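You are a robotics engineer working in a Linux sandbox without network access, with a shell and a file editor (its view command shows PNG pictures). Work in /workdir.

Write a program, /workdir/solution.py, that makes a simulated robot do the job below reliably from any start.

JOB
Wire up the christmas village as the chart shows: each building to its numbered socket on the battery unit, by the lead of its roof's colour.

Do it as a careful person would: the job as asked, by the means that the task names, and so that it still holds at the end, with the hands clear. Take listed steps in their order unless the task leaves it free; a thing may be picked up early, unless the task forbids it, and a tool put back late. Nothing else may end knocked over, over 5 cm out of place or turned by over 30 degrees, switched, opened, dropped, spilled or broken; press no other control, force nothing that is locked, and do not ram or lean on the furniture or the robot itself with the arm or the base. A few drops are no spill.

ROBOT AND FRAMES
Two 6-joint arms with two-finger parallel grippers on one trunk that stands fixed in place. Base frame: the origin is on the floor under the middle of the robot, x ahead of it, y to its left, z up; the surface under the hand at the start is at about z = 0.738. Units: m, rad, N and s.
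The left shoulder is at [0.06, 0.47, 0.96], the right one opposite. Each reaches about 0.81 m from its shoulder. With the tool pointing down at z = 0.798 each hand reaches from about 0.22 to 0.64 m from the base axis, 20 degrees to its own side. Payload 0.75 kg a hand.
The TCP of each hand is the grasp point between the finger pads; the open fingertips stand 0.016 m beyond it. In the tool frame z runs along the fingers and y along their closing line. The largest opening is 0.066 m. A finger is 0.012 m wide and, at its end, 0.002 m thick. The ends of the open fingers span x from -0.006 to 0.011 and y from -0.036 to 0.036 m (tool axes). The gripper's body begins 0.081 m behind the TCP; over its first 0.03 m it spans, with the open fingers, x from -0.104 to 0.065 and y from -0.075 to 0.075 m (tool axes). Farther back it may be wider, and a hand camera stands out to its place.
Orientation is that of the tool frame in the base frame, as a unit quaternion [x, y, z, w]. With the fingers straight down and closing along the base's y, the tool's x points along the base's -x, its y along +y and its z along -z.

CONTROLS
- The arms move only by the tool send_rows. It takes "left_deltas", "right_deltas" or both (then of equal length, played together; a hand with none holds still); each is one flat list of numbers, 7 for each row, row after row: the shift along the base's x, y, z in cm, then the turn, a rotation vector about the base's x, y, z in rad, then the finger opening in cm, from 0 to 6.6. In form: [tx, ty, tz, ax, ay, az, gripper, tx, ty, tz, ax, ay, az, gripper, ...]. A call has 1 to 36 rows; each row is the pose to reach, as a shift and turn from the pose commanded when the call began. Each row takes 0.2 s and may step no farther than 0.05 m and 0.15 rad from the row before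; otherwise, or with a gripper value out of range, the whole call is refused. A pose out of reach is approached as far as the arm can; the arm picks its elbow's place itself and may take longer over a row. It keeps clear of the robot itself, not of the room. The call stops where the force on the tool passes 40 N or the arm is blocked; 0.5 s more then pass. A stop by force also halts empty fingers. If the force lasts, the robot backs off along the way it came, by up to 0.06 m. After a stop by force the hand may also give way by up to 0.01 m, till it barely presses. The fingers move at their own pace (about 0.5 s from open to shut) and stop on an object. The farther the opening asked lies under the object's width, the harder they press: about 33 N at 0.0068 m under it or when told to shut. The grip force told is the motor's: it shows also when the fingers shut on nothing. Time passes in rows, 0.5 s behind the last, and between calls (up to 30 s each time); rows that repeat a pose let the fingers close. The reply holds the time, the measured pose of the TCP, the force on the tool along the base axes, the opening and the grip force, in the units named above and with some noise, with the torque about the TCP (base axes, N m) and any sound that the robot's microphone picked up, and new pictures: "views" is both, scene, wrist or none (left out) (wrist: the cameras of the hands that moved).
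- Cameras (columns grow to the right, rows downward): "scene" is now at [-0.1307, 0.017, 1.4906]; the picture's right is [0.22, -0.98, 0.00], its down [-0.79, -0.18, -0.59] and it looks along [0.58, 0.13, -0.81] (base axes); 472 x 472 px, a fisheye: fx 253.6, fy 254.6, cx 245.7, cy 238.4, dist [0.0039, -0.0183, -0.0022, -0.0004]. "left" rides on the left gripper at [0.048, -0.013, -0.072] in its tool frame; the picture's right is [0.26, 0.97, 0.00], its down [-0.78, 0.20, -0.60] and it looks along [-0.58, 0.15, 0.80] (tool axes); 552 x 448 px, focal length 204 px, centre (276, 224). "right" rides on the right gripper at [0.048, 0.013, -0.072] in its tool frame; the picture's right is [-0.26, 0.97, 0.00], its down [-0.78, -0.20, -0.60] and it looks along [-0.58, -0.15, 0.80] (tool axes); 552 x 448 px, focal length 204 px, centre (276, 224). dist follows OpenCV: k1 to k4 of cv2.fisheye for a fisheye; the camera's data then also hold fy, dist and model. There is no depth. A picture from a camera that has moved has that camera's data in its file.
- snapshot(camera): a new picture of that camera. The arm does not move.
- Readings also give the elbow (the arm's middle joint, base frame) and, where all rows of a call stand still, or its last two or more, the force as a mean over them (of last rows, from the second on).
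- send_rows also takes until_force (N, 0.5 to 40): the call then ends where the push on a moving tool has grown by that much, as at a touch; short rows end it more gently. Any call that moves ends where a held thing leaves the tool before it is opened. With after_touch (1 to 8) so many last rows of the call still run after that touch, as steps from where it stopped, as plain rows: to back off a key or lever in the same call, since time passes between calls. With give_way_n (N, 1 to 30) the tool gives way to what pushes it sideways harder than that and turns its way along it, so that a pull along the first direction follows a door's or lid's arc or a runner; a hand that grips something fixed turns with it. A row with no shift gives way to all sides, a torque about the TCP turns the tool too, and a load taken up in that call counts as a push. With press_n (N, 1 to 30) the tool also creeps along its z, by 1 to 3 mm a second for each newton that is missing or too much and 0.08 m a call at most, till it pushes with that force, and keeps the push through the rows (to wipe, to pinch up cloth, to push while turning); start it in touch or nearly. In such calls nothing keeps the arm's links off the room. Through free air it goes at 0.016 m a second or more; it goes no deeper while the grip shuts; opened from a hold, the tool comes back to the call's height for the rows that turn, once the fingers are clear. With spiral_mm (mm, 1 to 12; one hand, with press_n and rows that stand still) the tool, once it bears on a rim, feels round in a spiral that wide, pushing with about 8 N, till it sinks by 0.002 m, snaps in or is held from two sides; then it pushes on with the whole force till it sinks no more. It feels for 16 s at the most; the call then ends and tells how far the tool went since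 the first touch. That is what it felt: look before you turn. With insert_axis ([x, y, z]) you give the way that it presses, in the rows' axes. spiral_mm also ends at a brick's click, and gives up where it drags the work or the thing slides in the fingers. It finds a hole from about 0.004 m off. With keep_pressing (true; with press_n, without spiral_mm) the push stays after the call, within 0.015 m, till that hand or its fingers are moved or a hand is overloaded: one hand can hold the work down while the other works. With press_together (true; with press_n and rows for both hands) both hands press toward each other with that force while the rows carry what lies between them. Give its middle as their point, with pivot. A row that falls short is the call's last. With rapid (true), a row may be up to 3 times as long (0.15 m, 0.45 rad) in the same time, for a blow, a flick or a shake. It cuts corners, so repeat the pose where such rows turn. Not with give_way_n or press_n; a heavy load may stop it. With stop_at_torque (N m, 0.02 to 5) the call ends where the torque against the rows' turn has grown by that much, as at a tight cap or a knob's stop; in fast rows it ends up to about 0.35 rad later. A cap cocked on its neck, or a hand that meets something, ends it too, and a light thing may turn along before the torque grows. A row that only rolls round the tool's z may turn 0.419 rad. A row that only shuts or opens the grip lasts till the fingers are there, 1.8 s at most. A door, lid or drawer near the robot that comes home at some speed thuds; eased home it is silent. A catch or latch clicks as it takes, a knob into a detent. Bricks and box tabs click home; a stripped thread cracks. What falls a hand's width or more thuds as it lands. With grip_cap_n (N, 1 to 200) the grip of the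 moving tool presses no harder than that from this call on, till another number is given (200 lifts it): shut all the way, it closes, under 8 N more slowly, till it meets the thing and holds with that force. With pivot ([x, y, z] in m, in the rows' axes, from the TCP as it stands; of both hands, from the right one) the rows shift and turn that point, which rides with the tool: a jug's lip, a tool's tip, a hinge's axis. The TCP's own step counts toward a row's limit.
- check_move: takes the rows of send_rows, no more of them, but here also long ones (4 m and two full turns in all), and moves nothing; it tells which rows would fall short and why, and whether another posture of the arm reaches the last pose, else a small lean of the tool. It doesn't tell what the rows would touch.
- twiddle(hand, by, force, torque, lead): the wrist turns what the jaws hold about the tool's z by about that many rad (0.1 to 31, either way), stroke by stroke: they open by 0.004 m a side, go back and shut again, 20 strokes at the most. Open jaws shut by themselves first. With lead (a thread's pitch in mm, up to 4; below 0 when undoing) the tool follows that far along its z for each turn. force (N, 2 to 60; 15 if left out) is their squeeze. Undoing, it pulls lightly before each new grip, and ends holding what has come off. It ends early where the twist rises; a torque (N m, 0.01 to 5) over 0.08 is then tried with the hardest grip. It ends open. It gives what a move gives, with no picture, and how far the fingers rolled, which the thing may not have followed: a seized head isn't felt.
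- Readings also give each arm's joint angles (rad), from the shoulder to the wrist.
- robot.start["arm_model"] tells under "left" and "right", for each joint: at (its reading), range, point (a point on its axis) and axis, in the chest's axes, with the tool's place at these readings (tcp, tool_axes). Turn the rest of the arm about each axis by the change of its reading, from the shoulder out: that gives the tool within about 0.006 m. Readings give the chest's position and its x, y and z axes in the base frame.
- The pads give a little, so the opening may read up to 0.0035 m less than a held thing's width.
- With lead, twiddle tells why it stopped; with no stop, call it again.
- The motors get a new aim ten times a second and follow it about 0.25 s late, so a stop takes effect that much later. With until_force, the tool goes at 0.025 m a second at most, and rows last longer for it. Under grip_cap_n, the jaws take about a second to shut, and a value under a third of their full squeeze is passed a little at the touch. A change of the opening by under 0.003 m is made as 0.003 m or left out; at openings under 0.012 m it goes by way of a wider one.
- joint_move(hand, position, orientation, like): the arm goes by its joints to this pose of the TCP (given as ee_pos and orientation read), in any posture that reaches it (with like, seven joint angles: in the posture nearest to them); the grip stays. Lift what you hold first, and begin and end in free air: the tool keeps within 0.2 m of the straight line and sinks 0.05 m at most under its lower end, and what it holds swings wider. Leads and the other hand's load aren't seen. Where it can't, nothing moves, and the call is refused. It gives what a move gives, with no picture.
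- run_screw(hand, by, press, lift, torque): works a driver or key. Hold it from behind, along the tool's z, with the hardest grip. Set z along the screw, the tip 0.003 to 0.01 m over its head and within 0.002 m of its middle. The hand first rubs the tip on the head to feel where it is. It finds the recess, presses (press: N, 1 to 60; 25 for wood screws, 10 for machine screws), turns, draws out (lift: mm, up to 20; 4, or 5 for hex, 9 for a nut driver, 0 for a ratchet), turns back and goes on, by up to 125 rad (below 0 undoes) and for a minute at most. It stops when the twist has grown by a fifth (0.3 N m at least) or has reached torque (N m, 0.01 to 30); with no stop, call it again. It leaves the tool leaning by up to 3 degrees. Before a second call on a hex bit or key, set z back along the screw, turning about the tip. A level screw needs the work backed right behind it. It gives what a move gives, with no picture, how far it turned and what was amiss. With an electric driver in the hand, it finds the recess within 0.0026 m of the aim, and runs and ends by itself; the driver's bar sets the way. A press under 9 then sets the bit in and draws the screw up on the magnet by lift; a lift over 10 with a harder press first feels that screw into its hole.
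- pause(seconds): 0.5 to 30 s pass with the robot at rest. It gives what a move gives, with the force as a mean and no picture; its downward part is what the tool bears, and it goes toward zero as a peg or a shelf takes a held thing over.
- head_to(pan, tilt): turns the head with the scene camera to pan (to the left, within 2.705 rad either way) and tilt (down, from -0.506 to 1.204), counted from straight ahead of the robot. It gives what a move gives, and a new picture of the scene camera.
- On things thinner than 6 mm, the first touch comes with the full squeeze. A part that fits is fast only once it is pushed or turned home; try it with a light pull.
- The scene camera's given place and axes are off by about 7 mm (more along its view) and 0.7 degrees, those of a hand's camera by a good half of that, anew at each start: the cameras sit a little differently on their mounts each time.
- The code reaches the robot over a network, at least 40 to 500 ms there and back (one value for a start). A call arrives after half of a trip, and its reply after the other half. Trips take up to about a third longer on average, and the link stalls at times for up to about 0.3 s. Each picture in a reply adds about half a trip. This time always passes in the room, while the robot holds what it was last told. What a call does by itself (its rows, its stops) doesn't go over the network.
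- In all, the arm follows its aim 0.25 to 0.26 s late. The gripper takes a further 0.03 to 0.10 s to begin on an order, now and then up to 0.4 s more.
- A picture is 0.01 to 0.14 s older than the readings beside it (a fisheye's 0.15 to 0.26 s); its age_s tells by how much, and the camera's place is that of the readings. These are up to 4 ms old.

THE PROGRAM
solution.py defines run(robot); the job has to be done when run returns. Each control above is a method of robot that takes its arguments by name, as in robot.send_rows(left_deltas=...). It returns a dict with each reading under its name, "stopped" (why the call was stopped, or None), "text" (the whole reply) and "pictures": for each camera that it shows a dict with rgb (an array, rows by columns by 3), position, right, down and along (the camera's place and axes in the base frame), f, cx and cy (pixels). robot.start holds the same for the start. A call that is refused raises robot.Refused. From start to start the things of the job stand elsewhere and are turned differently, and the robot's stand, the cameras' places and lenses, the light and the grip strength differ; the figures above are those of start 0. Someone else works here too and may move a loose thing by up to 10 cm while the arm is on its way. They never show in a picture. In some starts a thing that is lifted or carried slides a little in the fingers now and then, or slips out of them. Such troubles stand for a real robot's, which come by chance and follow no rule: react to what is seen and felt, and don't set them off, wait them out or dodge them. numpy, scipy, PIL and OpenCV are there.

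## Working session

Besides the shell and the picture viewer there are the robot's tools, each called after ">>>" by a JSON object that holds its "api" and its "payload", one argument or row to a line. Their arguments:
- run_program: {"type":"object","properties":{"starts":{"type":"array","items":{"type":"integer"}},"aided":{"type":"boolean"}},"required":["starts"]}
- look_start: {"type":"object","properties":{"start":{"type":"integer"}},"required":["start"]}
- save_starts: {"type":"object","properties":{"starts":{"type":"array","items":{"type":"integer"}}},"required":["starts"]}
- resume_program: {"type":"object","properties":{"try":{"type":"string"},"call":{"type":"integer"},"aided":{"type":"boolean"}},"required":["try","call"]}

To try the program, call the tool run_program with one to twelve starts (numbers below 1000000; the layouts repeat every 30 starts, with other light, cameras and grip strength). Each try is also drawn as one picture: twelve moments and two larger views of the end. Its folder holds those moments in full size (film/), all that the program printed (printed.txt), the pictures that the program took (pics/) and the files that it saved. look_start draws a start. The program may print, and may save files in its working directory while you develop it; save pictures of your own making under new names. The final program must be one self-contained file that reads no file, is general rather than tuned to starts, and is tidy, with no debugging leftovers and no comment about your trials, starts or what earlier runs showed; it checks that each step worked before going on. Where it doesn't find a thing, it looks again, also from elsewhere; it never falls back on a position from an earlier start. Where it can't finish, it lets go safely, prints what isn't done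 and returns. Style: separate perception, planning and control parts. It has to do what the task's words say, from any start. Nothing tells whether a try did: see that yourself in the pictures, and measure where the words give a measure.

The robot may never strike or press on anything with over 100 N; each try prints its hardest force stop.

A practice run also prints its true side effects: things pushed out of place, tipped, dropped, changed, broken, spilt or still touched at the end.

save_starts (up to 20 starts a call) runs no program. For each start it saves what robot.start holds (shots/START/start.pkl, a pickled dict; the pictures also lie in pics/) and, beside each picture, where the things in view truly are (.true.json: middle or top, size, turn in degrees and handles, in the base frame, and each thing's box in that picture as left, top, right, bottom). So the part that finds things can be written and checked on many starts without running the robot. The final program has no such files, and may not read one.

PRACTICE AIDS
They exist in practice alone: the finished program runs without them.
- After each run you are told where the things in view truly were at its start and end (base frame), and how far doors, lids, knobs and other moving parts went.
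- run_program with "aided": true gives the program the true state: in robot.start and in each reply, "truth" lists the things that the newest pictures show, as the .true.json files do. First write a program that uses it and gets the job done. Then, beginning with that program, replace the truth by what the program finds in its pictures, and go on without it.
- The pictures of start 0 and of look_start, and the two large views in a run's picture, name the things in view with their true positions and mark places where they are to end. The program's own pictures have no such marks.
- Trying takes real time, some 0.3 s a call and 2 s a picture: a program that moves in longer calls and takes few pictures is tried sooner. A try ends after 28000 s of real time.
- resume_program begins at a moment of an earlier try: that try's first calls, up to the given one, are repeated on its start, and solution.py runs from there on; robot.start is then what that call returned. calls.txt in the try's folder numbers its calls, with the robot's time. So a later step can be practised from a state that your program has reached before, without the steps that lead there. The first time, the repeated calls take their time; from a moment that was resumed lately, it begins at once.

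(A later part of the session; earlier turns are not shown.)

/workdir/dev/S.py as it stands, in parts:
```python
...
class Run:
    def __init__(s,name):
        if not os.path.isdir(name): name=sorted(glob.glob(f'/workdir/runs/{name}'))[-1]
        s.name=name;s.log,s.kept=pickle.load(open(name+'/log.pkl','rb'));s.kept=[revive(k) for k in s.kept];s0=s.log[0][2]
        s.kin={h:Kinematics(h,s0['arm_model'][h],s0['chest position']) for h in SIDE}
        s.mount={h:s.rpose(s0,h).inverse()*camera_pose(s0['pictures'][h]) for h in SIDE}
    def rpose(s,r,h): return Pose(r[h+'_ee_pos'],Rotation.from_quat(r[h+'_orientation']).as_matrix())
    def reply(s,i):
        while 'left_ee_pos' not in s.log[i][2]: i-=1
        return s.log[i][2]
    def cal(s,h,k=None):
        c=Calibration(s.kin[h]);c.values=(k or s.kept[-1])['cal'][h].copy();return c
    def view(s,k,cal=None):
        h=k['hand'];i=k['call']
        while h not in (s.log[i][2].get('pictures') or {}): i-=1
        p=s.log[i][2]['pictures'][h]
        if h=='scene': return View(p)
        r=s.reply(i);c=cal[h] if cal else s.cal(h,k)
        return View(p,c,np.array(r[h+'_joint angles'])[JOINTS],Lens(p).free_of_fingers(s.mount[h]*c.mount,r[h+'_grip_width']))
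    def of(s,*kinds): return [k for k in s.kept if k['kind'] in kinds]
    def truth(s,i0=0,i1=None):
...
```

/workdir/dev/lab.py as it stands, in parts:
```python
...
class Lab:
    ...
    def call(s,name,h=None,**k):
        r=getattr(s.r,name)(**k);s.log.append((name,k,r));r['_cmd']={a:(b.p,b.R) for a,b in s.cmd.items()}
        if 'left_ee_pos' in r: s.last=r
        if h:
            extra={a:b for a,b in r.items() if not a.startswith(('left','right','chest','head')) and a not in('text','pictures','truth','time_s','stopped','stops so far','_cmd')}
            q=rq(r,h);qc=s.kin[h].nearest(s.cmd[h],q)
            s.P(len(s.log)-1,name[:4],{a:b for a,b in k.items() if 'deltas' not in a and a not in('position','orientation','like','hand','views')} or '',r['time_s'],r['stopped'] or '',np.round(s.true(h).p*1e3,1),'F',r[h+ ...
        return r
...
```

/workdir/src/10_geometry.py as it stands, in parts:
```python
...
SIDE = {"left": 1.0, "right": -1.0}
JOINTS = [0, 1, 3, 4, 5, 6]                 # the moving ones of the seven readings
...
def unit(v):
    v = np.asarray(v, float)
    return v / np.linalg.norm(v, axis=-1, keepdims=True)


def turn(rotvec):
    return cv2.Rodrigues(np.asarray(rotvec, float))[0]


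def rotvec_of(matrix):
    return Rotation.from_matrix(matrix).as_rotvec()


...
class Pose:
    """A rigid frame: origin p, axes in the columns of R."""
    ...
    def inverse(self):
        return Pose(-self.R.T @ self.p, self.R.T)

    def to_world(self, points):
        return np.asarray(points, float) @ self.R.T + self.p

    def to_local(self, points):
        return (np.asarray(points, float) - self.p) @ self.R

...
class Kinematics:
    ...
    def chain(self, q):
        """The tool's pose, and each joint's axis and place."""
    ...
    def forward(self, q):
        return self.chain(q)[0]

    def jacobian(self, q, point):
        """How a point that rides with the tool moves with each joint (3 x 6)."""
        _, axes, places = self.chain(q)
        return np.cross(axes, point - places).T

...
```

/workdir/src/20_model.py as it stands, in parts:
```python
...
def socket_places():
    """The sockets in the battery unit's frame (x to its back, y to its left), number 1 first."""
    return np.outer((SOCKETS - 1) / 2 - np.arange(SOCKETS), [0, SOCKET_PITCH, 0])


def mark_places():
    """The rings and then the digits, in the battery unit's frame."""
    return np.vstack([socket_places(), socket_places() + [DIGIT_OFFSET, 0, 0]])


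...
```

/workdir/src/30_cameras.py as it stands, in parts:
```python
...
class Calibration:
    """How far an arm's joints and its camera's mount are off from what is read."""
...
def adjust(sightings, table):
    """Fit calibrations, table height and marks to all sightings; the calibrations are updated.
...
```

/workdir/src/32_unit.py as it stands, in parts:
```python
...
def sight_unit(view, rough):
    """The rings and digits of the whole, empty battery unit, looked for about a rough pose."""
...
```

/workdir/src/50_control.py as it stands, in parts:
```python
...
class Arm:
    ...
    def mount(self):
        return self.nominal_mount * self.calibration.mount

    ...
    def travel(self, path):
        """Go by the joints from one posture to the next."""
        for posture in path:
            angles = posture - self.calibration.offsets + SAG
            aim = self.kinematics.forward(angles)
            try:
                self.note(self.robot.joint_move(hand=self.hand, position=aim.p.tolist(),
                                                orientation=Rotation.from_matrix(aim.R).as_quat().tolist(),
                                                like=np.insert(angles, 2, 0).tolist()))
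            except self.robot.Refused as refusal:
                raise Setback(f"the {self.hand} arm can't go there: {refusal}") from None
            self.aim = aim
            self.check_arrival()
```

View /workdir/dev/v/a.png

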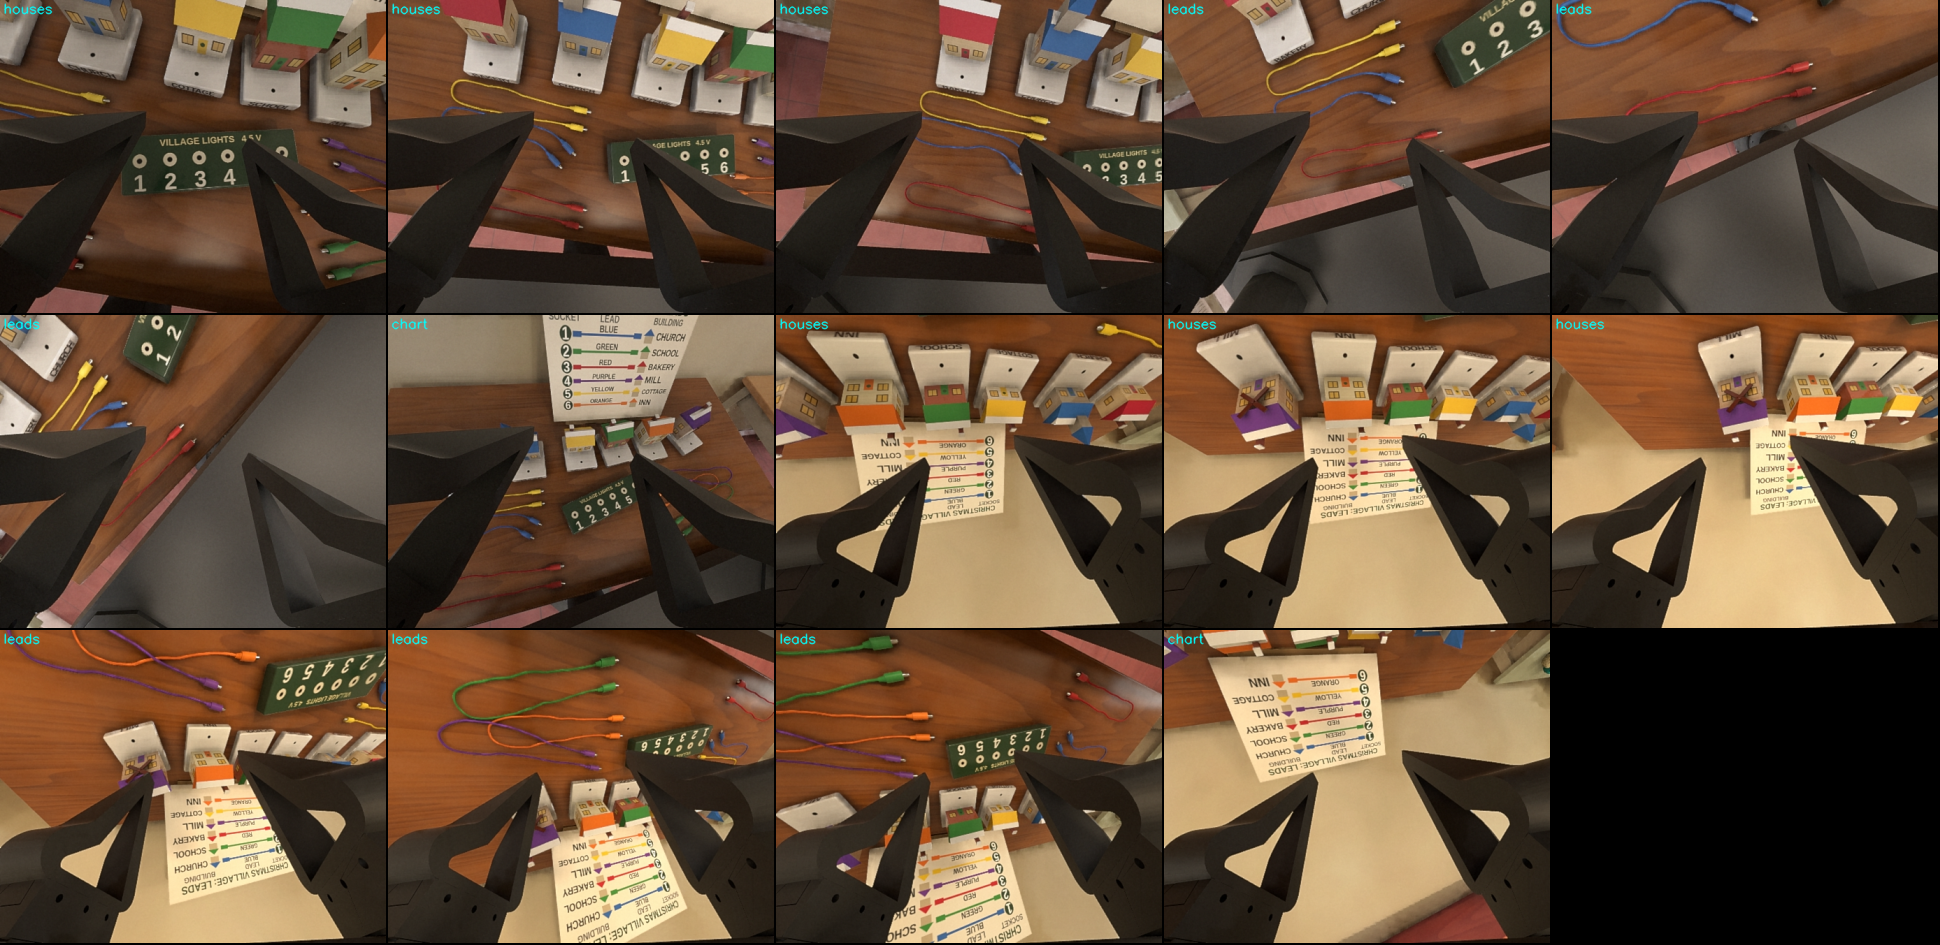

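>>> {"api": "run_program", "payload": {
  "starts": [0,2,3,4,5,6,7,8,9,10,11,12],
  "aided": true
}}

```text
start 0: the program ran to its end; ended at 140 s after 92 calls; force stops 0; side effects: none; picture: runs/014_start0/film.png
truly, at the start (base frame, m): red lead middle [0.354, 0.387, 0.74]; red plug middle [0.287, 0.242, 0.744], turned 162.0 degrees; red plug middle [0.323, 0.231, 0.744], turned 162.0 degrees; blue lead middle [0.303, 0.279, 0.741]; blue plug middle [0.289, 0.14, 0.744], turned 178.0 degrees; blue plug middle [0.328, 0.138, 0.744], turned 178.0 degrees; yellow lead middle [0.465, 0.38, 0.74]; yellow plug middle [0.438, 0.239, 0.744], turned 176.0 degrees; yellow plug middle [0.474, 0.236, 0.744], turned 176.0 degrees; green lead middle [0.317, -0.203, 0.74]; green plug middle [0.246, -0.078, 0.744], turned 23.0 degrees; green plug middle [0.281, -0.064, 0.744], turned 23.0 degrees; orange lead middle [0.329, -0.306, 0.741]; orange plug middle [0.339, -0.164, 0.744], turned -15.0 degrees; orange plug middle [0.38, -0.17, 0.744], turned -5.0 degrees; purple lead middle [0.443, -0.313, 0.74]
truly, at the end (base frame, m): red lead middle [0.354, 0.387, 0.74]; blue lead middle [0.303, 0.279, 0.741]; yellow lead middle [0.465, 0.38, 0.74]; green lead middle [0.317, -0.203, 0.74]; orange lead middle [0.329, -0.306, 0.741]; orange plug middle [0.339, -0.164, 0.744], turned -15.0 degrees; orange plug middle [0.38, -0.17, 0.744], turned -5.0 degrees; purple lead middle [0.443, -0.313, 0.74]; purple plug middle [0.421, -0.168, 0.744], turned 25.0 degrees; purple plug middle [0.455, -0.153, 0.744], turned 25.0 degrees; model mill middle [0.575, -0.315, 0.802], turned -86.0 degrees

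start 2: the program ran to its end; ended at 108 s after 94 calls; force stops 0; side effects: none; picture: runs/014_start2/film.png
truly, at the start (base frame, m): red lead middle [0.239, 0.278, 0.714]; red plug middle [0.289, 0.131, 0.736], turned -151.0 degrees; red plug middle [0.323, 0.15, 0.736], turned -151.0 degrees; blue lead middle [0.423, 0.413, 0.732]; blue plug middle [0.393, 0.272, 0.736], turned 174.0 degrees; blue plug middle [0.431, 0.269, 0.736], turned 176.0 degrees; yellow lead middle [0.494, 0.394, 0.732]; yellow plug middle [0.484, 0.25, 0.736], turned -173.0 degrees; yellow plug middle [0.521, 0.252, 0.736], turned -172.0 degrees; green lead middle [0.327, -0.264, 0.732]; green plug middle [0.305, -0.122, 0.736], turned 2.0 degrees; green plug middle [0.342, -0.121, 0.736], turned 2.0 degrees; orange lead middle [0.47, -0.257, 0.732]; orange plug middle [0.443, -0.115, 0.736], turned 3.0 degrees; orange plug middle [0.481, -0.113, 0.736], turned 3.0 degrees; purple lead middle [0.556, -0.269, 0.732]
truly, at the end (base frame, m): red lead middle [0.239, 0.278, 0.714]; blue lead middle [0.423, 0.413, 0.732]; yellow lead middle [0.494, 0.394, 0.732]; green lead middle [0.327, -0.264, 0.732]; green plug middle [0.305, -0.122, 0.736], turned 2.0 degrees; green plug middle [0.342, -0.121, 0.736], turned 2.0 degrees; orange lead middle [0.47, -0.257, 0.732]; orange plug middle [0.443, -0.115, 0.736], turned 3.0 degrees; orange plug middle [0.481, -0.113, 0.736], turned 3.0 degrees; purple lead middle [0.556, -0.269, 0.732]; purple plug middle [0.517, -0.115, 0.736], turned 7.0 degrees; model bakery middle [0.603, 0.444, 0.785], turned -85.0 degrees

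start 3: the program ran to its end; ended at 131 s after 96 calls; force stops 0; side effects: none; picture: runs/014_start3/film.png
truly, at the start (base frame, m): red lead middle [0.368, 0.243, 0.749]; red plug middle [0.279, 0.113, 0.752], turned 150.0 degrees; red plug middle [0.31, 0.094, 0.752], turned 150.0 degrees; blue lead middle [0.406, 0.35, 0.748]; blue plug middle [0.392, 0.206, 0.752], turned -174.0 degrees; blue plug middle [0.439, 0.21, 0.752], turned 175.0 degrees; yellow lead middle [0.509, 0.306, 0.748]; yellow plug middle [0.486, 0.163, 0.752], turned 178.0 degrees; yellow plug middle [0.523, 0.162, 0.752], turned 178.0 degrees; green lead middle [0.286, -0.34, 0.748]; green plug middle [0.312, -0.198, 0.752], turned -18.0 degrees; green plug middle [0.347, -0.21, 0.752], turned -18.0 degrees; orange lead middle [0.38, -0.219, 0.748]; orange plug middle [0.293, -0.103, 0.752], turned 23.0 degrees; orange plug middle [0.328, -0.089, 0.752], turned 23.0 degrees; purple lead middle [0.5, -0.336, 0.748]
truly, at the end (base frame, m): red lead middle [0.368, 0.243, 0.749]; red plug middle [0.279, 0.113, 0.752], turned 150.0 degrees; red plug middle [0.31, 0.094, 0.752], turned 150.0 degrees; blue lead middle [0.406, 0.35, 0.748]; blue plug middle [0.392, 0.206, 0.752], turned -174.0 degrees; blue plug middle [0.439, 0.21, 0.752], turned 175.0 degrees; yellow lead middle [0.509, 0.306, 0.748]; yellow plug middle [0.486, 0.163, 0.752], turned 178.0 degrees; yellow plug middle [0.523, 0.162, 0.752], turned 178.0 degrees; green lead middle [0.286, -0.34, 0.748]; green plug middle [0.312, -0.198, 0.752], turned -18.0 degrees; green plug middle [0.347, -0.21, 0.752], turned -18.0 degrees; orange lead middle [0.38, -0.219, 0.748]; orange plug middle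 [0.328, -0.089, 0.752], turned 23.0 degrees; purple lead middle [0.5, -0.336, 0.748]; purple plug middle [0.477, -0.188, 0.752], turned 20.0 degrees

start 4: the program ran to its end; ended at 118 s after 94 calls; force stops 0; side effects: none; picture: runs/014_start4/film.png
truly, at the start (base frame, m): red lead middle [0.335, 0.267, 0.734]; red plug middle [0.283, 0.116, 0.737], turned 168.0 degrees; red plug middle [0.32, 0.11, 0.737], turned 168.0 degrees; blue lead middle [0.402, 0.3, 0.734]; blue plug middle [0.375, 0.164, 0.737], turned 162.0 degrees; blue plug middle [0.412, 0.154, 0.737], turned 179.0 degrees; yellow lead middle [0.497, 0.283, 0.733]; yellow plug middle [0.46, 0.153, 0.737], turned 154.0 degrees; yellow plug middle [0.493, 0.137, 0.737], turned 154.0 degrees; green lead middle [0.268, -0.336, 0.733]; green plug middle [0.256, -0.192, 0.737], turned -3.0 degrees; green plug middle [0.294, -0.194, 0.737], turned -3.0 degrees; orange lead middle [0.399, -0.401, 0.734]; orange plug middle [0.351, -0.266, 0.737], turned 10.0 degrees; orange plug middle [0.386, -0.259, 0.737], turned 4.0 degrees; purple lead middle [0.371, -0.418, 0.735]
truly, at the end (base frame, m): red lead middle [0.335, 0.267, 0.734]; red plug middle [0.283, 0.116, 0.737], turned 168.0 degrees; red plug middle [0.32, 0.11, 0.737], turned 168.0 degrees; blue lead middle [0.402, 0.3, 0.734]; blue plug middle [0.375, 0.164, 0.737], turned 162.0 degrees; blue plug middle [0.412, 0.154, 0.737], turned 179.0 degrees; yellow lead middle [0.497, 0.283, 0.733]; yellow plug middle [0.46, 0.153, 0.737], turned 154.0 degrees; yellow plug middle [0.493, 0.137, 0.737], turned 154.0 degrees; green lead middle [0.268, -0.336, 0.733]; green plug middle [0.256, -0.192, 0.737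], turned -3.0 degrees; green plug middle [0.294, -0.194, 0.737], turned -3.0 degrees; orange lead middle [0.399, -0.401, 0.734]; orange plug middle [0.351, -0.266, 0.737], turned 10.0 degrees; orange plug middle [0.386, -0.259, 0.737], turned 4.0 degrees; purple lead middle [0.371, -0.418, 0.735]

start 5: the program ran to its end; ended at 116 s after 96 calls; force stops 0; side effects: none; picture: runs/014_start5/film.png
truly, at the start (base frame, m): red lead middle [0.359, 0.335, 0.749]; red plug middle [0.294, 0.189, 0.752], turned 169.0 degrees; red plug middle [0.335, 0.177, 0.752], turned 164.0 degrees; blue lead middle [0.292, 0.226, 0.748]; blue plug middle [0.301, 0.083, 0.752], turned -170.0 degrees; blue plug middle [0.339, 0.09, 0.752], turned -170.0 degrees; yellow lead middle [0.449, 0.351, 0.748]; yellow plug middle [0.461, 0.208, 0.752], turned -168.0 degrees; yellow plug middle [0.498, 0.215, 0.752], turned -168.0 degrees; green lead middle [0.382, -0.359, 0.748]; green plug middle [0.333, -0.223, 0.752], turned 13.0 degrees; green plug middle [0.369, -0.216, 0.752], turned 13.0 degrees; orange lead middle [0.446, -0.34, 0.748]; orange plug middle [0.417, -0.199, 0.752], turned 3.0 degrees; orange plug middle [0.454, -0.196, 0.752], turned 3.0 degrees; purple lead middle [0.558, -0.335, 0.748]
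truly, at the end (base frame, m): red lead middle [0.359, 0.335, 0.749]; red plug middle [0.294, 0.189, 0.752], turned 169.0 degrees; red plug middle [0.335, 0.177, 0.752], turned 164.0 degrees; blue lead middle [0.292, 0.226, 0.748]; blue plug middle [0.301, 0.083, 0.752], turned -170.0 degrees; blue plug middle [0.339, 0.09, 0.752], turned -170.0 degrees; yellow lead middle [0.449, 0.351, 0.748]; yellow plug middle [0.461, 0.208, 0.752], turned -168.0 degrees; yellow plug middle [0.498, 0.215, 0.752], turned -168.0 degrees; green lead middle [0.382, -0.359, 0.748]; green plug middle [0.333, -0.223, 0.752], turned 13.0 degrees; green plug middle [0.369, -0.216, 0.752], turned 13.0 degrees; orange lead middle [0.446, -0.34, 0.748]; orange plug middle [0.417, -0.199, 0.752], turned 3.0 degrees; orange plug middle [0.454, -0.196, 0.752], turned 3.0 degrees; purple lead middle [0.558, -0.335, 0.748]

start 6: the program ran to its end; ended at 142 s after 99 calls; force stops 0; side effects: none; picture: runs/014_start6/film.png
truly, at the start (base frame, m): red lead middle [0.441, 0.33, 0.734]; red plug middle [0.33, 0.216, 0.736], turned 143.0 degrees; red plug middle [0.361, 0.195, 0.736], turned 142.0 degrees; blue lead middle [0.341, 0.253, 0.733]; blue plug middle [0.327, 0.114, 0.736], turned 178.0 degrees; blue plug middle [0.366, 0.113, 0.736], turned 178.0 degrees; yellow lead middle [0.504, 0.326, 0.732]; yellow plug middle [0.483, 0.176, 0.736], turned 176.0 degrees; yellow plug middle [0.523, 0.19, 0.736], turned 176.0 degrees; green lead middle [0.234, -0.314, 0.731]; green plug middle [0.268, -0.174, 0.736], turned -22.0 degrees; green plug middle [0.303, -0.188, 0.736], turned -22.0 degrees; orange lead middle [0.366, -0.34, 0.732]; orange plug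 middle [0.343, -0.198, 0.736], turned 2.0 degrees; orange plug middle [0.381, -0.197, 0.736], turned 2.0 degrees; purple lead middle [0.47, -0.36, 0.732]
truly, at the end (base frame, m): red lead middle [0.441, 0.33, 0.734]; red plug middle [0.33, 0.216, 0.736], turned 143.0 degrees; red plug middle [0.361, 0.195, 0.736], turned 142.0 degrees; blue lead middle [0.341, 0.253, 0.733]; blue plug middle [0.327, 0.114, 0.736], turned 178.0 degrees; blue plug middle [0.366, 0.113, 0.736], turned 178.0 degrees; yellow lead middle [0.504, 0.326, 0.732]; yellow plug middle [0.483, 0.176, 0.736], turned 176.0 degrees; yellow plug middle [0.523, 0.19, 0.736], turned 176.0 degrees; green lead middle [0.234, -0.314, 0.731]; green plug middle [0.268, -0.174, 0.736], turned -22.0 degrees; green plug middle [0.303, -0.188, 0.736], turned -22.0 degrees; orange lead middle [0.366, -0.34, 0.732]; orange plug middle [0.343, -0.198, 0.736], turned 2.0 degrees; orange plug middle [0.381, -0.197, 0.736], turned 2.0 degrees; purple lead middle [0.47, -0.36, 0.732]

start 7: the program ran to its end; ended at 132 s after 96 calls; force stops 0; side effects: none; picture: runs/014_start7/film.png
truly, at the start (base frame, m): red lead middle [0.353, 0.189, 0.732]; red plug middle [0.312, 0.036, 0.736], turned 172.0 degrees; red plug middle [0.35, 0.03, 0.736], turned 172.0 degrees; blue lead middle [0.462, 0.249, 0.732]; blue plug middle [0.382, 0.129, 0.736], turned 154.0 degrees; blue plug middle [0.416, 0.112, 0.736], turned 154.0 degrees; yellow lead middle [0.577, 0.25, 0.732]; yellow plug middle [0.524, 0.116, 0.736], turned 166.0 degrees; yellow plug middle [0.56, 0.107, 0.736], turned 166.0 degrees; green lead middle [0.398, -0.195, 0.745]; green plug middle [0.299, -0.098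, 0.736], turned 31.0 degrees; green plug middle [0.331, -0.079, 0.736], turned 31.0 degrees; orange lead middle [0.351, -0.398, 0.732]; orange plug middle [0.359, -0.254, 0.736], turned -11.0 degrees; orange plug middle [0.397, -0.262, 0.736], turned -11.0 degrees; purple lead middle [0.493, -0.421, 0.732]
truly, at the end (base frame, m): red lead middle [0.353, 0.189, 0.732]; red plug middle [0.312, 0.036, 0.736], turned 172.0 degrees; red plug middle [0.35, 0.03, 0.736], turned 172.0 degrees; blue lead middle [0.462, 0.249, 0.732]; blue plug middle [0.382, 0.129, 0.736], turned 154.0 degrees; blue plug middle [0.416, 0.112, 0.736], turned 154.0 degrees; yellow lead middle [0.577, 0.25, 0.732]; yellow plug middle [0.524, 0.116, 0.736], turned 166.0 degrees; yellow plug middle [0.56, 0.107, 0.736], turned 166.0 degrees; green lead middle [0.398, -0.195, 0.745]; green plug middle [0.299, -0.098, 0.736], turned 31.0 degrees; green plug middle [0.331, -0.079, 0.736], turned 31.0 degrees; orange lead middle [0.351, -0.398, 0.732]; orange plug middle [0.359, -0.254, 0.736], turned -11.0 degrees; orange plug middle [0.397, -0.262, 0.736], turned -11.0 degrees; purple lead middle [0.493, -0.421, 0.732]

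start 8: the program ran to its end; ended at 125 s after 89 calls; force stops 0; side effects: none; picture: runs/014_start8/film.png
truly, at the start (base frame, m): red lead middle [0.274, 0.247, 0.743]; red plug middle [0.23, 0.094, 0.747], turned 171.0 degrees; red plug middle [0.267, 0.088, 0.747], turned 171.0 degrees; blue lead middle [0.412, 0.334, 0.743]; blue plug middle [0.353, 0.202, 0.747], turned 162.0 degrees; blue plug middle [0.389, 0.191, 0.747], turned 162.0 degrees; yellow lead middle [0.463, 0.358, 0.743]; yellow plug middle [0.439, 0.218, 0.747], turned 173.0 degrees; yellow plug middle [0.475, 0.212, 0.747], turned 178.0 degrees; green lead middle [0.268, -0.276, 0.743]; green plug middle [0.244, -0.134, 0.747], turned 2.0 degrees; green plug middle [0.282, -0.133, 0.747], turned 2.0 degrees; orange lead middle [0.378, -0.37, 0.743]; orange plug middle [0.366, -0.227, 0.747], turned -3.0 degrees; orange plug middle [0.404, -0.229, 0.747], turned -3.0 degrees; purple lead middle [0.465, -0.378, 0.743]
truly, at the end (base frame, m): red lead middle [0.274, 0.247, 0.743]; red plug middle [0.23, 0.094, 0.747], turned 171.0 degrees; red plug middle [0.267, 0.088, 0.747], turned 171.0 degrees; blue lead middle [0.412, 0.334, 0.743]; blue plug middle [0.353, 0.202, 0.747], turned 162.0 degrees; blue plug middle [0.389, 0.191, 0.747], turned 162.0 degrees; yellow lead middle [0.463, 0.358, 0.743]; yellow plug middle [0.439, 0.218, 0.747], turned 173.0 degrees; yellow plug middle [0.475, 0.212, 0.747], turned 178.0 degrees; green lead middle [0.268, -0.276, 0.743]; green plug middle [0.282, -0.133, 0.747], turned 2.0 degrees; orange lead middle [0.378, -0.37, 0.743]; orange plug middle [0.366, -0.227, 0.747], turned -3.0 degrees; orange plug middle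 [0.404, -0.229, 0.747], turned -3.0 degrees; purple lead middle [0.465, -0.378, 0.743]; purple plug middle [0.445, -0.229, 0.747], turned 18.0 degrees

start 9: the program ran to its end; ended at 131 s after 94 calls; force stops 0; side effects: none; picture: runs/014_start9/film.png
truly, at the start (base frame, m): red lead middle [0.345, 0.151, 0.746]; red plug middle [0.239, 0.033, 0.75], turned 145.0 degrees; red plug middle [0.269, 0.011, 0.75], turned 145.0 degrees; blue lead middle [0.303, 0.265, 0.746]; blue plug middle [0.279, 0.123, 0.75], turned 178.0 degrees; blue plug middle [0.317, 0.122, 0.75], turned 179.0 degrees; yellow lead middle [0.463, 0.277, 0.746]; yellow plug middle [0.428, 0.137, 0.75], turned 173.0 degrees; yellow plug middle [0.464, 0.133, 0.75], turned 173.0 degrees; green lead middle [0.236, -0.389, 0.746]; green plug middle [0.261, -0.247, 0.75], turned -2.0 degrees; orange lead middle [0.377, -0.396, 0.747]; orange plug middle [0.358, -0.248, 0.75], turned -2.0 degrees; orange plug middle [0.39, -0.26, 0.75], turned -5.0 degrees; purple lead middle [0.373, -0.449, 0.747]; purple plug middle [0.439, -0.304, 0.75], turned -25.0 degrees
truly, at the end (base frame, m): red lead middle [0.345, 0.151, 0.746]; red plug middle [0.239, 0.033, 0.75], turned 145.0 degrees; red plug middle [0.269, 0.011, 0.75], turned 145.0 degrees; blue lead middle [0.303, 0.265, 0.746]; blue plug middle [0.279, 0.123, 0.75], turned 178.0 degrees; blue plug middle [0.317, 0.122, 0.75], turned 179.0 degrees; yellow lead middle [0.463, 0.277, 0.746]; yellow plug middle [0.428, 0.137, 0.75], turned 173.0 degrees; yellow plug middle [0.464, 0.133, 0.75], turned 173.0 degrees; green lead middle [0.236, -0.389, 0.746]; green plug middle [0.223, -0.246, 0.75], turned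 -2.0 degrees; green plug middle [0.261, -0.247, 0.75], turned -2.0 degrees; orange lead middle [0.377, -0.396, 0.747]; orange plug middle [0.358, -0.248, 0.75], turned -2.0 degrees; orange plug middle [0.39, -0.26, 0.75], turned -5.0 degrees; purple lead middle [0.373, -0.449, 0.747]

start 10: the program ran to its end; ended at 115 s after 97 calls; force stops 0; side effects: none; picture: runs/014_start10/film.png
truly, at the start (base frame, m): red lead middle [0.385, 0.411, 0.738]; red plug middle [0.272, 0.3, 0.741], turned 143.0 degrees; red plug middle [0.302, 0.276, 0.741], turned 138.0 degrees; blue lead middle [0.352, 0.394, 0.738]; blue plug middle [0.351, 0.247, 0.741], turned -176.0 degrees; blue plug middle [0.417, 0.263, 0.741], turned -166.0 degrees; yellow lead middle [0.506, 0.437, 0.737]; yellow plug middle [0.468, 0.305, 0.741], turned 155.0 degrees; yellow plug middle [0.501, 0.29, 0.741], turned 155.0 degrees; green lead middle [0.333, -0.229, 0.739]; green plug middle [0.28, -0.093, 0.741], turned 13.0 degrees; green plug middle [0.315, -0.088, 0.741], turned 10.0 degrees; orange lead middle [0.308, -0.232, 0.738]; orange plug middle [0.382, -0.109, 0.741], turned -33.0 degrees; orange plug middle [0.412, -0.132, 0.741], turned -35.0 degrees; purple lead middle [0.481, -0.28, 0.737]
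truly, at the end (base frame, m): red lead middle [0.385, 0.411, 0.738]; red plug middle [0.272, 0.3, 0.741], turned 143.0 degrees; red plug middle [0.302, 0.276, 0.741], turned 138.0 degrees; blue lead middle [0.352, 0.394, 0.738]; blue plug middle [0.351, 0.247, 0.741], turned -176.0 degrees; blue plug middle [0.417, 0.263, 0.741], turned -166.0 degrees; yellow lead middle [0.506, 0.437, 0.737]; yellow plug middle [0.468, 0.305, 0.741], turned 155.0 degrees; yellow plug middle [0.501, 0.29, 0.741], turned 155.0 degrees; green lead middle [0.333, -0.229, 0.739]; green plug middle [0.28, -0.093, 0.741], turned 13.0 degrees; green plug middle [0.315, -0.088, 0.741], turned 10.0 degrees; orange lead middle [0.308, -0.232, 0.738]; orange plug middle [0.382, -0.109, 0.741], turned -33.0 degrees; orange plug middle [0.412, -0.132, 0.741], turned -35.0 degrees; purple lead middle [0.481, -0.28, 0.737]

start 11: the program ran to its end; ended at 124 s after 94 calls; force stops 0; side effects: none; picture: runs/014_start11/film.png
truly, at the start (base frame, m): red lead middle [0.318, 0.346, 0.744]; red plug middle [0.286, 0.191, 0.748], turned 175.0 degrees; red plug middle [0.323, 0.187, 0.748], turned 175.0 degrees; blue lead middle [0.435, 0.382, 0.744]; blue plug middle [0.389, 0.245, 0.748], turned 169.0 degrees; blue plug middle [0.426, 0.238, 0.748], turned 169.0 degrees; yellow lead middle [0.513, 0.385, 0.744]; yellow plug middle [0.504, 0.245, 0.748], turned 173.0 degrees; yellow plug middle [0.54, 0.241, 0.748], turned 173.0 degrees; green lead middle [0.305, -0.165, 0.744]; green plug middle [0.248, -0.033, 0.748], turned 16.0 degrees; green plug middle [0.284, -0.023, 0.748], turned 16.0 degrees; orange lead middle [0.231, -0.241, 0.744]; orange plug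 middle [0.247, -0.098, 0.748], turned -14.0 degrees; orange plug middle [0.284, -0.107, 0.749], turned -16.0 degrees; purple lead middle [0.419, -0.298, 0.744]
truly, at the end (base frame, m): red lead middle [0.318, 0.346, 0.744]; blue lead middle [0.435, 0.382, 0.744]; yellow lead middle [0.513, 0.385, 0.744]; green lead middle [0.305, -0.165, 0.744]; orange lead middle [0.231, -0.241, 0.744]; orange plug middle [0.284, -0.107, 0.749], turned -16.0 degrees; purple lead middle [0.419, -0.298, 0.744]; purple plug middle [0.423, -0.139, 0.748], turned -9.0 degrees; purple plug middle [0.46, -0.144, 0.748], turned -9.0 degrees; model mill middle [0.555, -0.323, 0.806], turned -104.0 degrees

start 12: the program ran to its end; ended at 118 s after 98 calls; force stops 0; side effects: none; picture: runs/014_start12/film.png
truly, at the start (base frame, m): red lead middle [0.402, 0.251, 0.752]; red plug middle [0.346, 0.109, 0.754], turned 157.0 degrees; red plug middle [0.381, 0.094, 0.754], turned 158.0 degrees; blue lead middle [0.392, 0.352, 0.75]; blue plug middle [0.403, 0.208, 0.754], turned -168.0 degrees; blue plug middle [0.441, 0.216, 0.754], turned -168.0 degrees; yellow lead middle [0.483, 0.327, 0.75]; yellow plug middle [0.488, 0.183, 0.754], turned -171.0 degrees; yellow plug middle [0.524, 0.189, 0.754], turned -171.0 degrees; green lead middle [0.435, -0.247, 0.75]; green plug middle [0.339, -0.141, 0.754], turned 35.0 degrees; green plug middle [0.37, -0.117, 0.754], turned 35.0 degrees; orange lead middle [0.456, -0.364, 0.751]; orange plug middle [0.419, -0.219, 0.754], turned 10.0 degrees; orange plug middle [0.458, -0.226, 0.754], turned 12.0 degrees; purple lead middle [0.529, -0.363, 0.75]
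truly, at the end (base frame, m): red lead middle [0.402, 0.251, 0.752]; red plug middle [0.346, 0.109, 0.754], turned 157.0 degrees; red plug middle [0.381, 0.094, 0.754], turned 158.0 degrees; blue lead middle [0.392, 0.352, 0.75]; blue plug middle [0.403, 0.208, 0.754], turned -168.0 degrees; blue plug middle [0.441, 0.216, 0.754], turned -168.0 degrees; yellow lead middle [0.483, 0.327, 0.75]; yellow plug middle [0.488, 0.183, 0.754], turned -171.0 degrees; yellow plug middle [0.524, 0.189, 0.754], turned -171.0 degrees; green lead middle [0.435, -0.247, 0.75]; green plug middle [0.339, -0.141, 0.754], turned 35.0 degrees; green plug middle [0.37, -0.117, 0.754], turned 35.0 degrees; orange lead middle [0.456, -0.364, 0.751]; orange plug middle [0.419, -0.219, 0.754], turned 10.0 degrees; orange plug middle [0.458, -0.226, 0.754], turned 12.0 degrees; purple lead middle [0.529, -0.363, 0.75]
```

```bash
cd /workdir; for d in runs/014_start*; do echo $d $(grep -c "seen None" $d/notes.txt) $(grep -E "options 0|arm |way|CRASH|real" $d/notes.txt | cut -c1-150 | tr '\n' ';'); done
```

```text
runs/014_start0 0 [92 140.0] real 117 cpu 5;
runs/014_start10 0 [97 115.3] real 105 cpu 4;
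runs/014_start11 0 [94 123.8] real 108 cpu 5;
runs/014_start12 0 [98 118.1] real 104 cpu 5;
runs/014_start2 0 [33 43.3] the left arm can't go there: it found no way there; nothing moved;[93 107.7] real 97 cpu 5;
runs/014_start3 1 [96 130.7] real 112 cpu 6;
runs/014_start4 0 [94 117.5] real 106 cpu 5;
runs/014_start5 0 [96 115.7] real 106 cpu 5;
runs/014_start6 0 [99 141.9] real 118 cpu 5;
runs/014_start7 3 [96 132.0] real 114 cpu 5;
runs/014_start8 0 [89 124.9] real 105 cpu 5;
runs/014_start9 0 [94 131.3] real 110 cpu 5;
```

```bash
cd /workdir; cat > dev/t.py <<'E'
import sys;sys.path.insert(0,'/workdir/dev')
from S import *
D=[]
def grav(kin,q):
    T,ax,pl=kin.chain(q);up=pl[2]-pl[1];fo=pl[3]-pl[2]
    ms=[(1,.793,pl[1]+.73*up),(2,.322,pl[2]+.35*fo),(3,.415,pl[2]+.84*fo),(4,.115,pl[3]+.047*T.R[:,2]),(5,.42,pl[3]+.094*T.R[:,2]-.034*T.R[:,0]),(5,.17,pl[3]+.145*T.R[:,2])]
    return np.array([sum(m*np.cross(c-pl[j],[0,0,-9.81])@ax[j] for k,m,c in ms if k>=j) for j in range(6)])
for ri,nm in enumerate(sorted(glob.glob('runs/014_*'))):
    R=Run(nm)
    for i,(n,k,r) in enumerate(R.log):
        if n!='joint_move': continue
        h=k['hand'];kin=R.kin[h];q=np.array(r[h+'_joint angles'])[JOINTS];q0=np.array(R.reply(i-1)[h+'_joint angles'])[JOINTS]
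        T,ax,pl=kin.chain(q);tau=kin.jacobian(q,T.p).T@r[h+'_contact_force']+ax@r[h+'_torque']
        D.append(np.r_[ri,h=='right',np.array(k['like'])[JOINTS]-q,q-q0,grav(kin,q),tau,q,R.rpose(r,h).p-T.p])
    T=R.truth();v=R.kept[-1]['village'];b=T.get('battery unit');pz=np.median([t['centre'][2] for k in T if 'plug' in k for t in T[k]])
    print(nm[9:],'table-plug',round((pz-v.table)*1e3,1),b and ((v.unit.to_local(b['centre'])*1e3).round(1),round(np.degrees(v.unit.yaw)-90-b['yaw'],1)))
D=np.array(D);lag,dq,g,tau,Q,e=D[:,2:8]*1e3,D[:,8:14],D[:,14:20],D[:,20:26],D[:,26:32],D[:,32:]
print('fk err',e.mean(0)*1e3,e.std(0)*1e3)
for j in range(6):
    m=(abs(dq[:,j])>.08)&(abs(Q[:,4])>.4);s=np.sign(dq[m,j]);A=np.c_[np.ones(m.sum()),g[m,j],s,s*abs(g[m,j])]
    c=np.linalg.lstsq(A,lag[m,j],rcond=None)[0];res=lag[m,j]-A@c
    per=[];rr=[]
    for a in np.unique(D[:,0]*2+D[:,1]):
        mm=(D[m,0]*2+D[m,1])==a;B=np.c_[A[mm,0],A[mm,2:]@c[2:]];cc=np.linalg.lstsq(B,res[mm],rcond=None)[0];per.append(cc);rr+=list(res[mm]-B@cc)
    A2=np.c_[lag[m,j]/1e3,g[m,j],np.ones(m.sum())];c2=np.linalg.lstsq(A2,tau[m,j],rcond=None)[0]
    print(j,'g',g[m,j].mean().round(2),g[m,j].std().round(2),'c',c,'res',res.std().round(2),'per-arm sd',np.std(per,0),np.std(rr).round(2),'K',c2,(tau[m,j]-A2@c2).std().round(3),tau[m,j].std().round(3))
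E
python3 dev/t.py
```

```text
start0 table-plug 8.3 (array([-12.8,   1.9, -15.7]), np.float64(0.3))
start10 table-plug 6.8 (array([ -3.9,  -2. , -17.2]), np.float64(0.6))
start11 table-plug 8.4 (array([ -2.9,  -0.6, -15.6]), np.float64(0.2))
start12 table-plug 9.1 (array([-10.9,  -4.4, -14.9]), np.float64(0.6))
start2 table-plug 5.3 (array([ -8.5,  -2.7, -18.7]), np.float64(-0.0))
start3 table-plug 8.4 (array([ -3.7,   2.6, -15.6]), np.float64(-0.9))
start4 table-plug 3.6 (array([ -0.6,   1.8, -19.4]), np.float64(-0.2))
start5 table-plug 10.0 (array([  2.5,   0.8, -14. ]), np.float64(-0.1))
start6 table-plug 6.9 None
start7 table-plug 4.0 None
start8 table-plug 6.6 (array([ -6.5,   0.2, -17.4]), np.float64(-0.5))
start9 table-plug 8.0 (array([  2.9,   2.4, -16. ]), np.float64(0.1))
fk err [ 0.01  0.02 -0.05] [0.28 0.26 0.38]
0 g 0.0 0.0 c [-0.27  0.    4.16  0.  ] res 2.37 per-arm sd [0.49 0.19] 2.18 K [-23.5    0.    -0.01] 0.373 0.389
1 g 6.18 2.06 c [-1.83 -2.6   3.19  1.45] res 2.25 per-arm sd [0.51 0.05] 2.08 K [ 2.64  0.05 -0.1 ] 0.329 0.348
2 g 3.37 0.33 c [-3.27 -1.85  8.52  0.36] res 3.77 per-arm sd [0.91 0.1 ] 3.51 K [-74.18  -0.16  -0.04] 0.43 0.88
3 g 0.08 0.24 c [  0.01 -13.89   4.67  -0.8 ] res 3.84 per-arm sd [0.85 0.21] 3.62 K [ 1.6   0.13 -0.01] 0.121 0.123
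4 g 0.05 0.22 c [ 0.11 -8.48  3.9  -0.83] res 3.56 per-arm sd [0.71 0.19] 3.42 K [48.56  0.74 -0.05] 0.604 0.658
5 g 0.01 0.05 c [  0.97  -2.12   6.75 -29.64] res 4.49 per-arm sd [0.96 0.15] 4.29 K [-2.97 -0.01  0.  ] 0.03 0.037
```

```bash
cd /workdir; cat > dev/t.py <<'E'
import sys;sys.path.insert(0,'/workdir/dev')
from S import *
def grav(kin,q):
    T,ax,pl=kin.chain(q);up=pl[2]-pl[1];fo=pl[3]-pl[2]
    ms=[(1,.793,pl[1]+.73*up),(2,.322,pl[2]+.35*fo),(3,.415,pl[2]+.84*fo),(4,.115,pl[3]+.047*T.R[:,2]),(5,.42,pl[3]+.094*T.R[:,2]-.034*T.R[:,0]),(5,.17,pl[3]+.145*T.R[:,2])]
    return np.array([sum(m*np.cross(c-pl[j],[0,0,-9.81])@ax[j] for k,m,c in ms if k>=j) for j in range(6)])
OUT={}
for nm in ['014_start%d'%s for s in (0,2,3,4,5,9,12)]:
    R=Run(nm);v=R.kept[-1]['village'];S=[];b=R.truth()['battery unit']
    for k in R.of('cal'):
        h=k['hand'];g=sight_unit(R.view(k,{h:R.cal(h)}),v.unit)
        if g:
            g.h=h;g.g=grav(R.kin[h],g.view.angles);g.d=np.sign(g.view.angles-np.array(R.reply(k['call']-2)[h+'_joint angles'])[JOINTS]);S.append(g)
            g.m=R.kin[h].forward(g.view.angles).inverse()*g.view.read
            g.idx=[(n-1)+6*(t=='digit') for t,n in g.names]
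    M0=v.unit.to_world(mark_places())
    for mode in ('none','sag','dir','gsign','f','c','k','gain','base'):
        def f(x):
            M=M0+np.c_[x[37:].reshape(-1,2),[x[36]]*12]*.01;o=[]
            for g in S:
                y=x[:18] if g.h=='left' else x[18:36];c=y[:12]*Calibration.SPREAD;e=y[12:]
                q=g.view.angles+c[:6]+{'sag':e*g.g*[0,.003,.003,.01,.01,.01],'dir':e*g.d*.003,'gsign':e*np.tanh(g.g/.02)*.004,'gain':e*g.view.angles*.005}.get(mode,0)
                cam=R.kin[g.h].forward(q)*g.m*Pose(c[6:9],turn(c[9:]))
                if mode=='base': cam=Pose(e[:3]*.003,turn(e[3:]*.005))*cam
                l=cam.to_local(M[g.idx]);n=l[:,:2]/l[:,2:]
                u=g.view.lens.centre+g.view.lens.focal*n*(1+(e[0]*.01 if mode=='f' else 0)+(e[0]*.01*(n**2).sum(1)[:,None] if mode=='k' else 0))+(e[:2]*2 if mode=='c' else 0)
                o.append((u-g.pixels).ravel())
            return np.concatenate(o+[.3*x[:37]])
        s=least_squares(f,np.zeros(61),xtol=1e-5,ftol=1e-5);x=s.x
        M=M0+np.c_[x[37:].reshape(-1,2),[x[36]]*12]*.01
        err=(M[:6].mean(0)-b['centre']-v.unit.R@[.004,0,.018])*1e3
        OUT.setdefault(mode,[]).append(np.r_[s.fun[:-37].std(),err,x[12:18],x[30:36]])
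for m,o in OUT.items():
    o=np.array(o);e=o[:,4:].reshape(-1,6);print(m,o[:,0].round(2),'err',o[:,1:4].mean(0),o[:,1:4].std(0),'par',e.mean(0),e.std(0))
E
python3 dev/t.py
```

```text
none [0.31 0.5  0.74 0.25 0.95 0.26 0.31] err [ 0.81 -0.1  -1.11] [5.77 2.45 1.61] par [0. 0. 0. 0. 0. 0.] [0. 0. 0. 0. 0. 0.]
sag [0.26 0.44 0.67 0.19 0.9  0.22 0.28] err [ 0.59 -0.2  -0.93] [5.86 3.37 1.51] par [ 0.    0.09 -0.18 -0.01 -0.01  0.98] [0.   0.22 0.55 0.7  0.34 1.88]
dir [0.29 0.31 0.59 0.23 0.46 0.22 0.24] err [ 1.11  0.22 -0.87] [5.13 3.13 1.48] par [ 0.09 -0.07 -0.12 -0.22 -0.14 -0.24] [0.23 0.42 0.42 0.33 0.4  0.35]
gsign [0.29 0.45 0.72 0.21 0.94 0.24 0.25] err [ 1.17 -0.02 -0.45] [6.13 2.74 2.1 ] par [-0.    0.02  0.03 -0.19 -0.1   0.12] [0.   0.13 0.13 0.24 0.16 0.54]
f [0.31 0.5  0.74 0.25 0.94 0.26 0.3 ] err [ 0.83 -0.08 -1.11] [5.69 2.44 1.58] par [-0.05 -0.    0.   -0.    0.    0.  ] [0.74 0.   0.   0.   0.   0.  ]
c [0.31 0.49 0.72 0.25 0.93 0.26 0.3 ] err [ 0.65  0.01 -1.49] [5.73 2.39 1.62] par [-0.24 -0.14  0.   -0.    0.    0.  ] [0.64 1.23 0.   0.   0.   0.  ]
k [0.31 0.5  0.74 0.25 0.94 0.26 0.3 ] err [ 0.76 -0.09 -1.15] [5.74 2.45 1.62] par [-0.03 -0.   -0.    0.    0.   -0.  ] [0.31 0.   0.   0.   0.   0.  ]
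gain [0.23 0.43 0.6  0.18 0.85 0.19 0.24] err [-1.22 -1.25  0.33] [5.82 3.65 2.15] par [-0.06  0.51  0.29 -0.05  0.51 -0.01] [1.3  0.49 0.76 0.08 0.38 0.09]
base [0.26 0.49 0.73 0.24 0.93 0.23 0.25] err [-4.4   2.44  0.07] [4.72 7.08 1.04] par [-0.    0.   -0.03 -0.16 -0.95 -0.  ] [0.08 0.93 0.66 1.03 1.16 0.06]
```

```bash
cd /workdir; cat > dev/t2.py <<'E'
import sys;sys.path.insert(0,'/workdir/dev')
from S import *
for nm in ['014_start%d'%s for s in (0,3,5)]:
    R=Run(nm);v=R.kept[-1]['village'];S=[];cal={h:R.cal(h) for h in SIDE};X=[]
    for k in R.of('cal'):
        h=k['hand'];g=sight_unit(R.view(k,cal),v.unit)
        if g:
            S.append(g);c=R.rpose(R.reply(k['call']),h)*R.mount[h]
            X.append([np.linalg.norm(c.p-g.view.read.p)*1e3,np.linalg.norm(rotvec_of(c.R@g.view.read.R.T))*1e3,R.log[k['call']][2]['pictures'][h]['age_s']])
    t,m,mf=adjust(S,v.table);np.set_printoptions(precision=1,linewidth=220);print(nm);print(np.c_[mf,np.array(X)*[1,1,100]].T)
E
python3 dev/t2.py
```

```text
014_start0
[[ 0.5  0.6  0.3  0.2  0.5  0.2  0.1  0.2  0.2  0.4  0.4  0.4  0.2  0.2  0.2  0.2  0.3  0.3  0.1  0.3  0.2  0.3  0.2  0.4]
 [ 0.7  0.3  0.2  0.2  0.5  0.2  0.4  0.4  0.3  0.3  0.4  1.6  0.8  0.4  0.5  1.2  0.5  1.1  0.6  0.7  0.5  0.5  0.7  0.9]
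 [ 3.7  2.7  2.9  1.9  2.6  1.6  3.2  2.   1.6  4.2  2.6 10.1  1.6  2.1  4.4  8.   2.1  6.1  1.5  8.8  0.8  2.4  3.7  2.5]
 [ 8.   9.6  9.9  8.4  8.4  8.   7.2  7.5  7.8  8.2  6.8  8.2  8.6  9.3  7.3  8.5  9.6  8.2  8.4  7.8  9.5 10.   7.   7.1]]
014_start3
[[ 0.2  0.1  0.2  0.2  0.5  0.2  0.1  0.2  0.1  0.5  0.2  0.1  0.4  0.3  0.4  0.8  0.5  0.3  0.5  0.8  3.2  0.2  0.4]
 [ 0.8  0.2  0.3  0.5  0.3  0.2  0.2  0.4  0.4  1.5  0.7  0.5  0.2  0.1  0.2  0.9  0.2  0.2  0.1  1.   0.2  0.2  0.3]
 [ 1.9  3.3  3.2  3.9  2.4  2.3  1.3  3.5  3.3  6.1  2.4  2.5  2.6  2.3  2.7  3.3  1.3  1.8  2.4  3.8  6.3  2.   2.1]
 [ 9.3  9.9 11.8  9.1 11.6 11.7 12.1 10.3  9.3 10.9  9.7 11.   9.9 10.4  9.9 11.4 10.6 10.5  9.6 10.6 10.6 11.  10.2]]
014_start5
[[ 0.7  0.5  0.6  0.4  0.6  0.7  0.2  0.1  0.2  0.7  0.7  0.7  1.7  1.4  0.5  0.3  0.6  0.4  0.4  0.5  2.6  2.1  0.2  1.3]
 [ 0.6  0.2  0.7  0.3  0.4  0.6  0.7  0.2  0.5  0.3  0.5  0.3  0.5  0.1  0.4  0.2  0.4  0.4  0.2  0.2  0.2  0.3  0.4  0.6]
 [ 3.   2.4  3.3  4.6  4.   6.1  4.6  3.   5.3  5.   7.7  3.   3.5  1.   4.9  2.5  3.6  4.5  1.3  3.2  4.   6.4  2.3  2.8]
 [11.3 12.2 12.1 12.4 12.1 13.7 10.7 12.5 11.1 11.6 13.9 11.4 11.6 12.4 12.6 13.9 11.5 13.4 14.1 11.  11.8 11.3 12.8 14.1]]
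```

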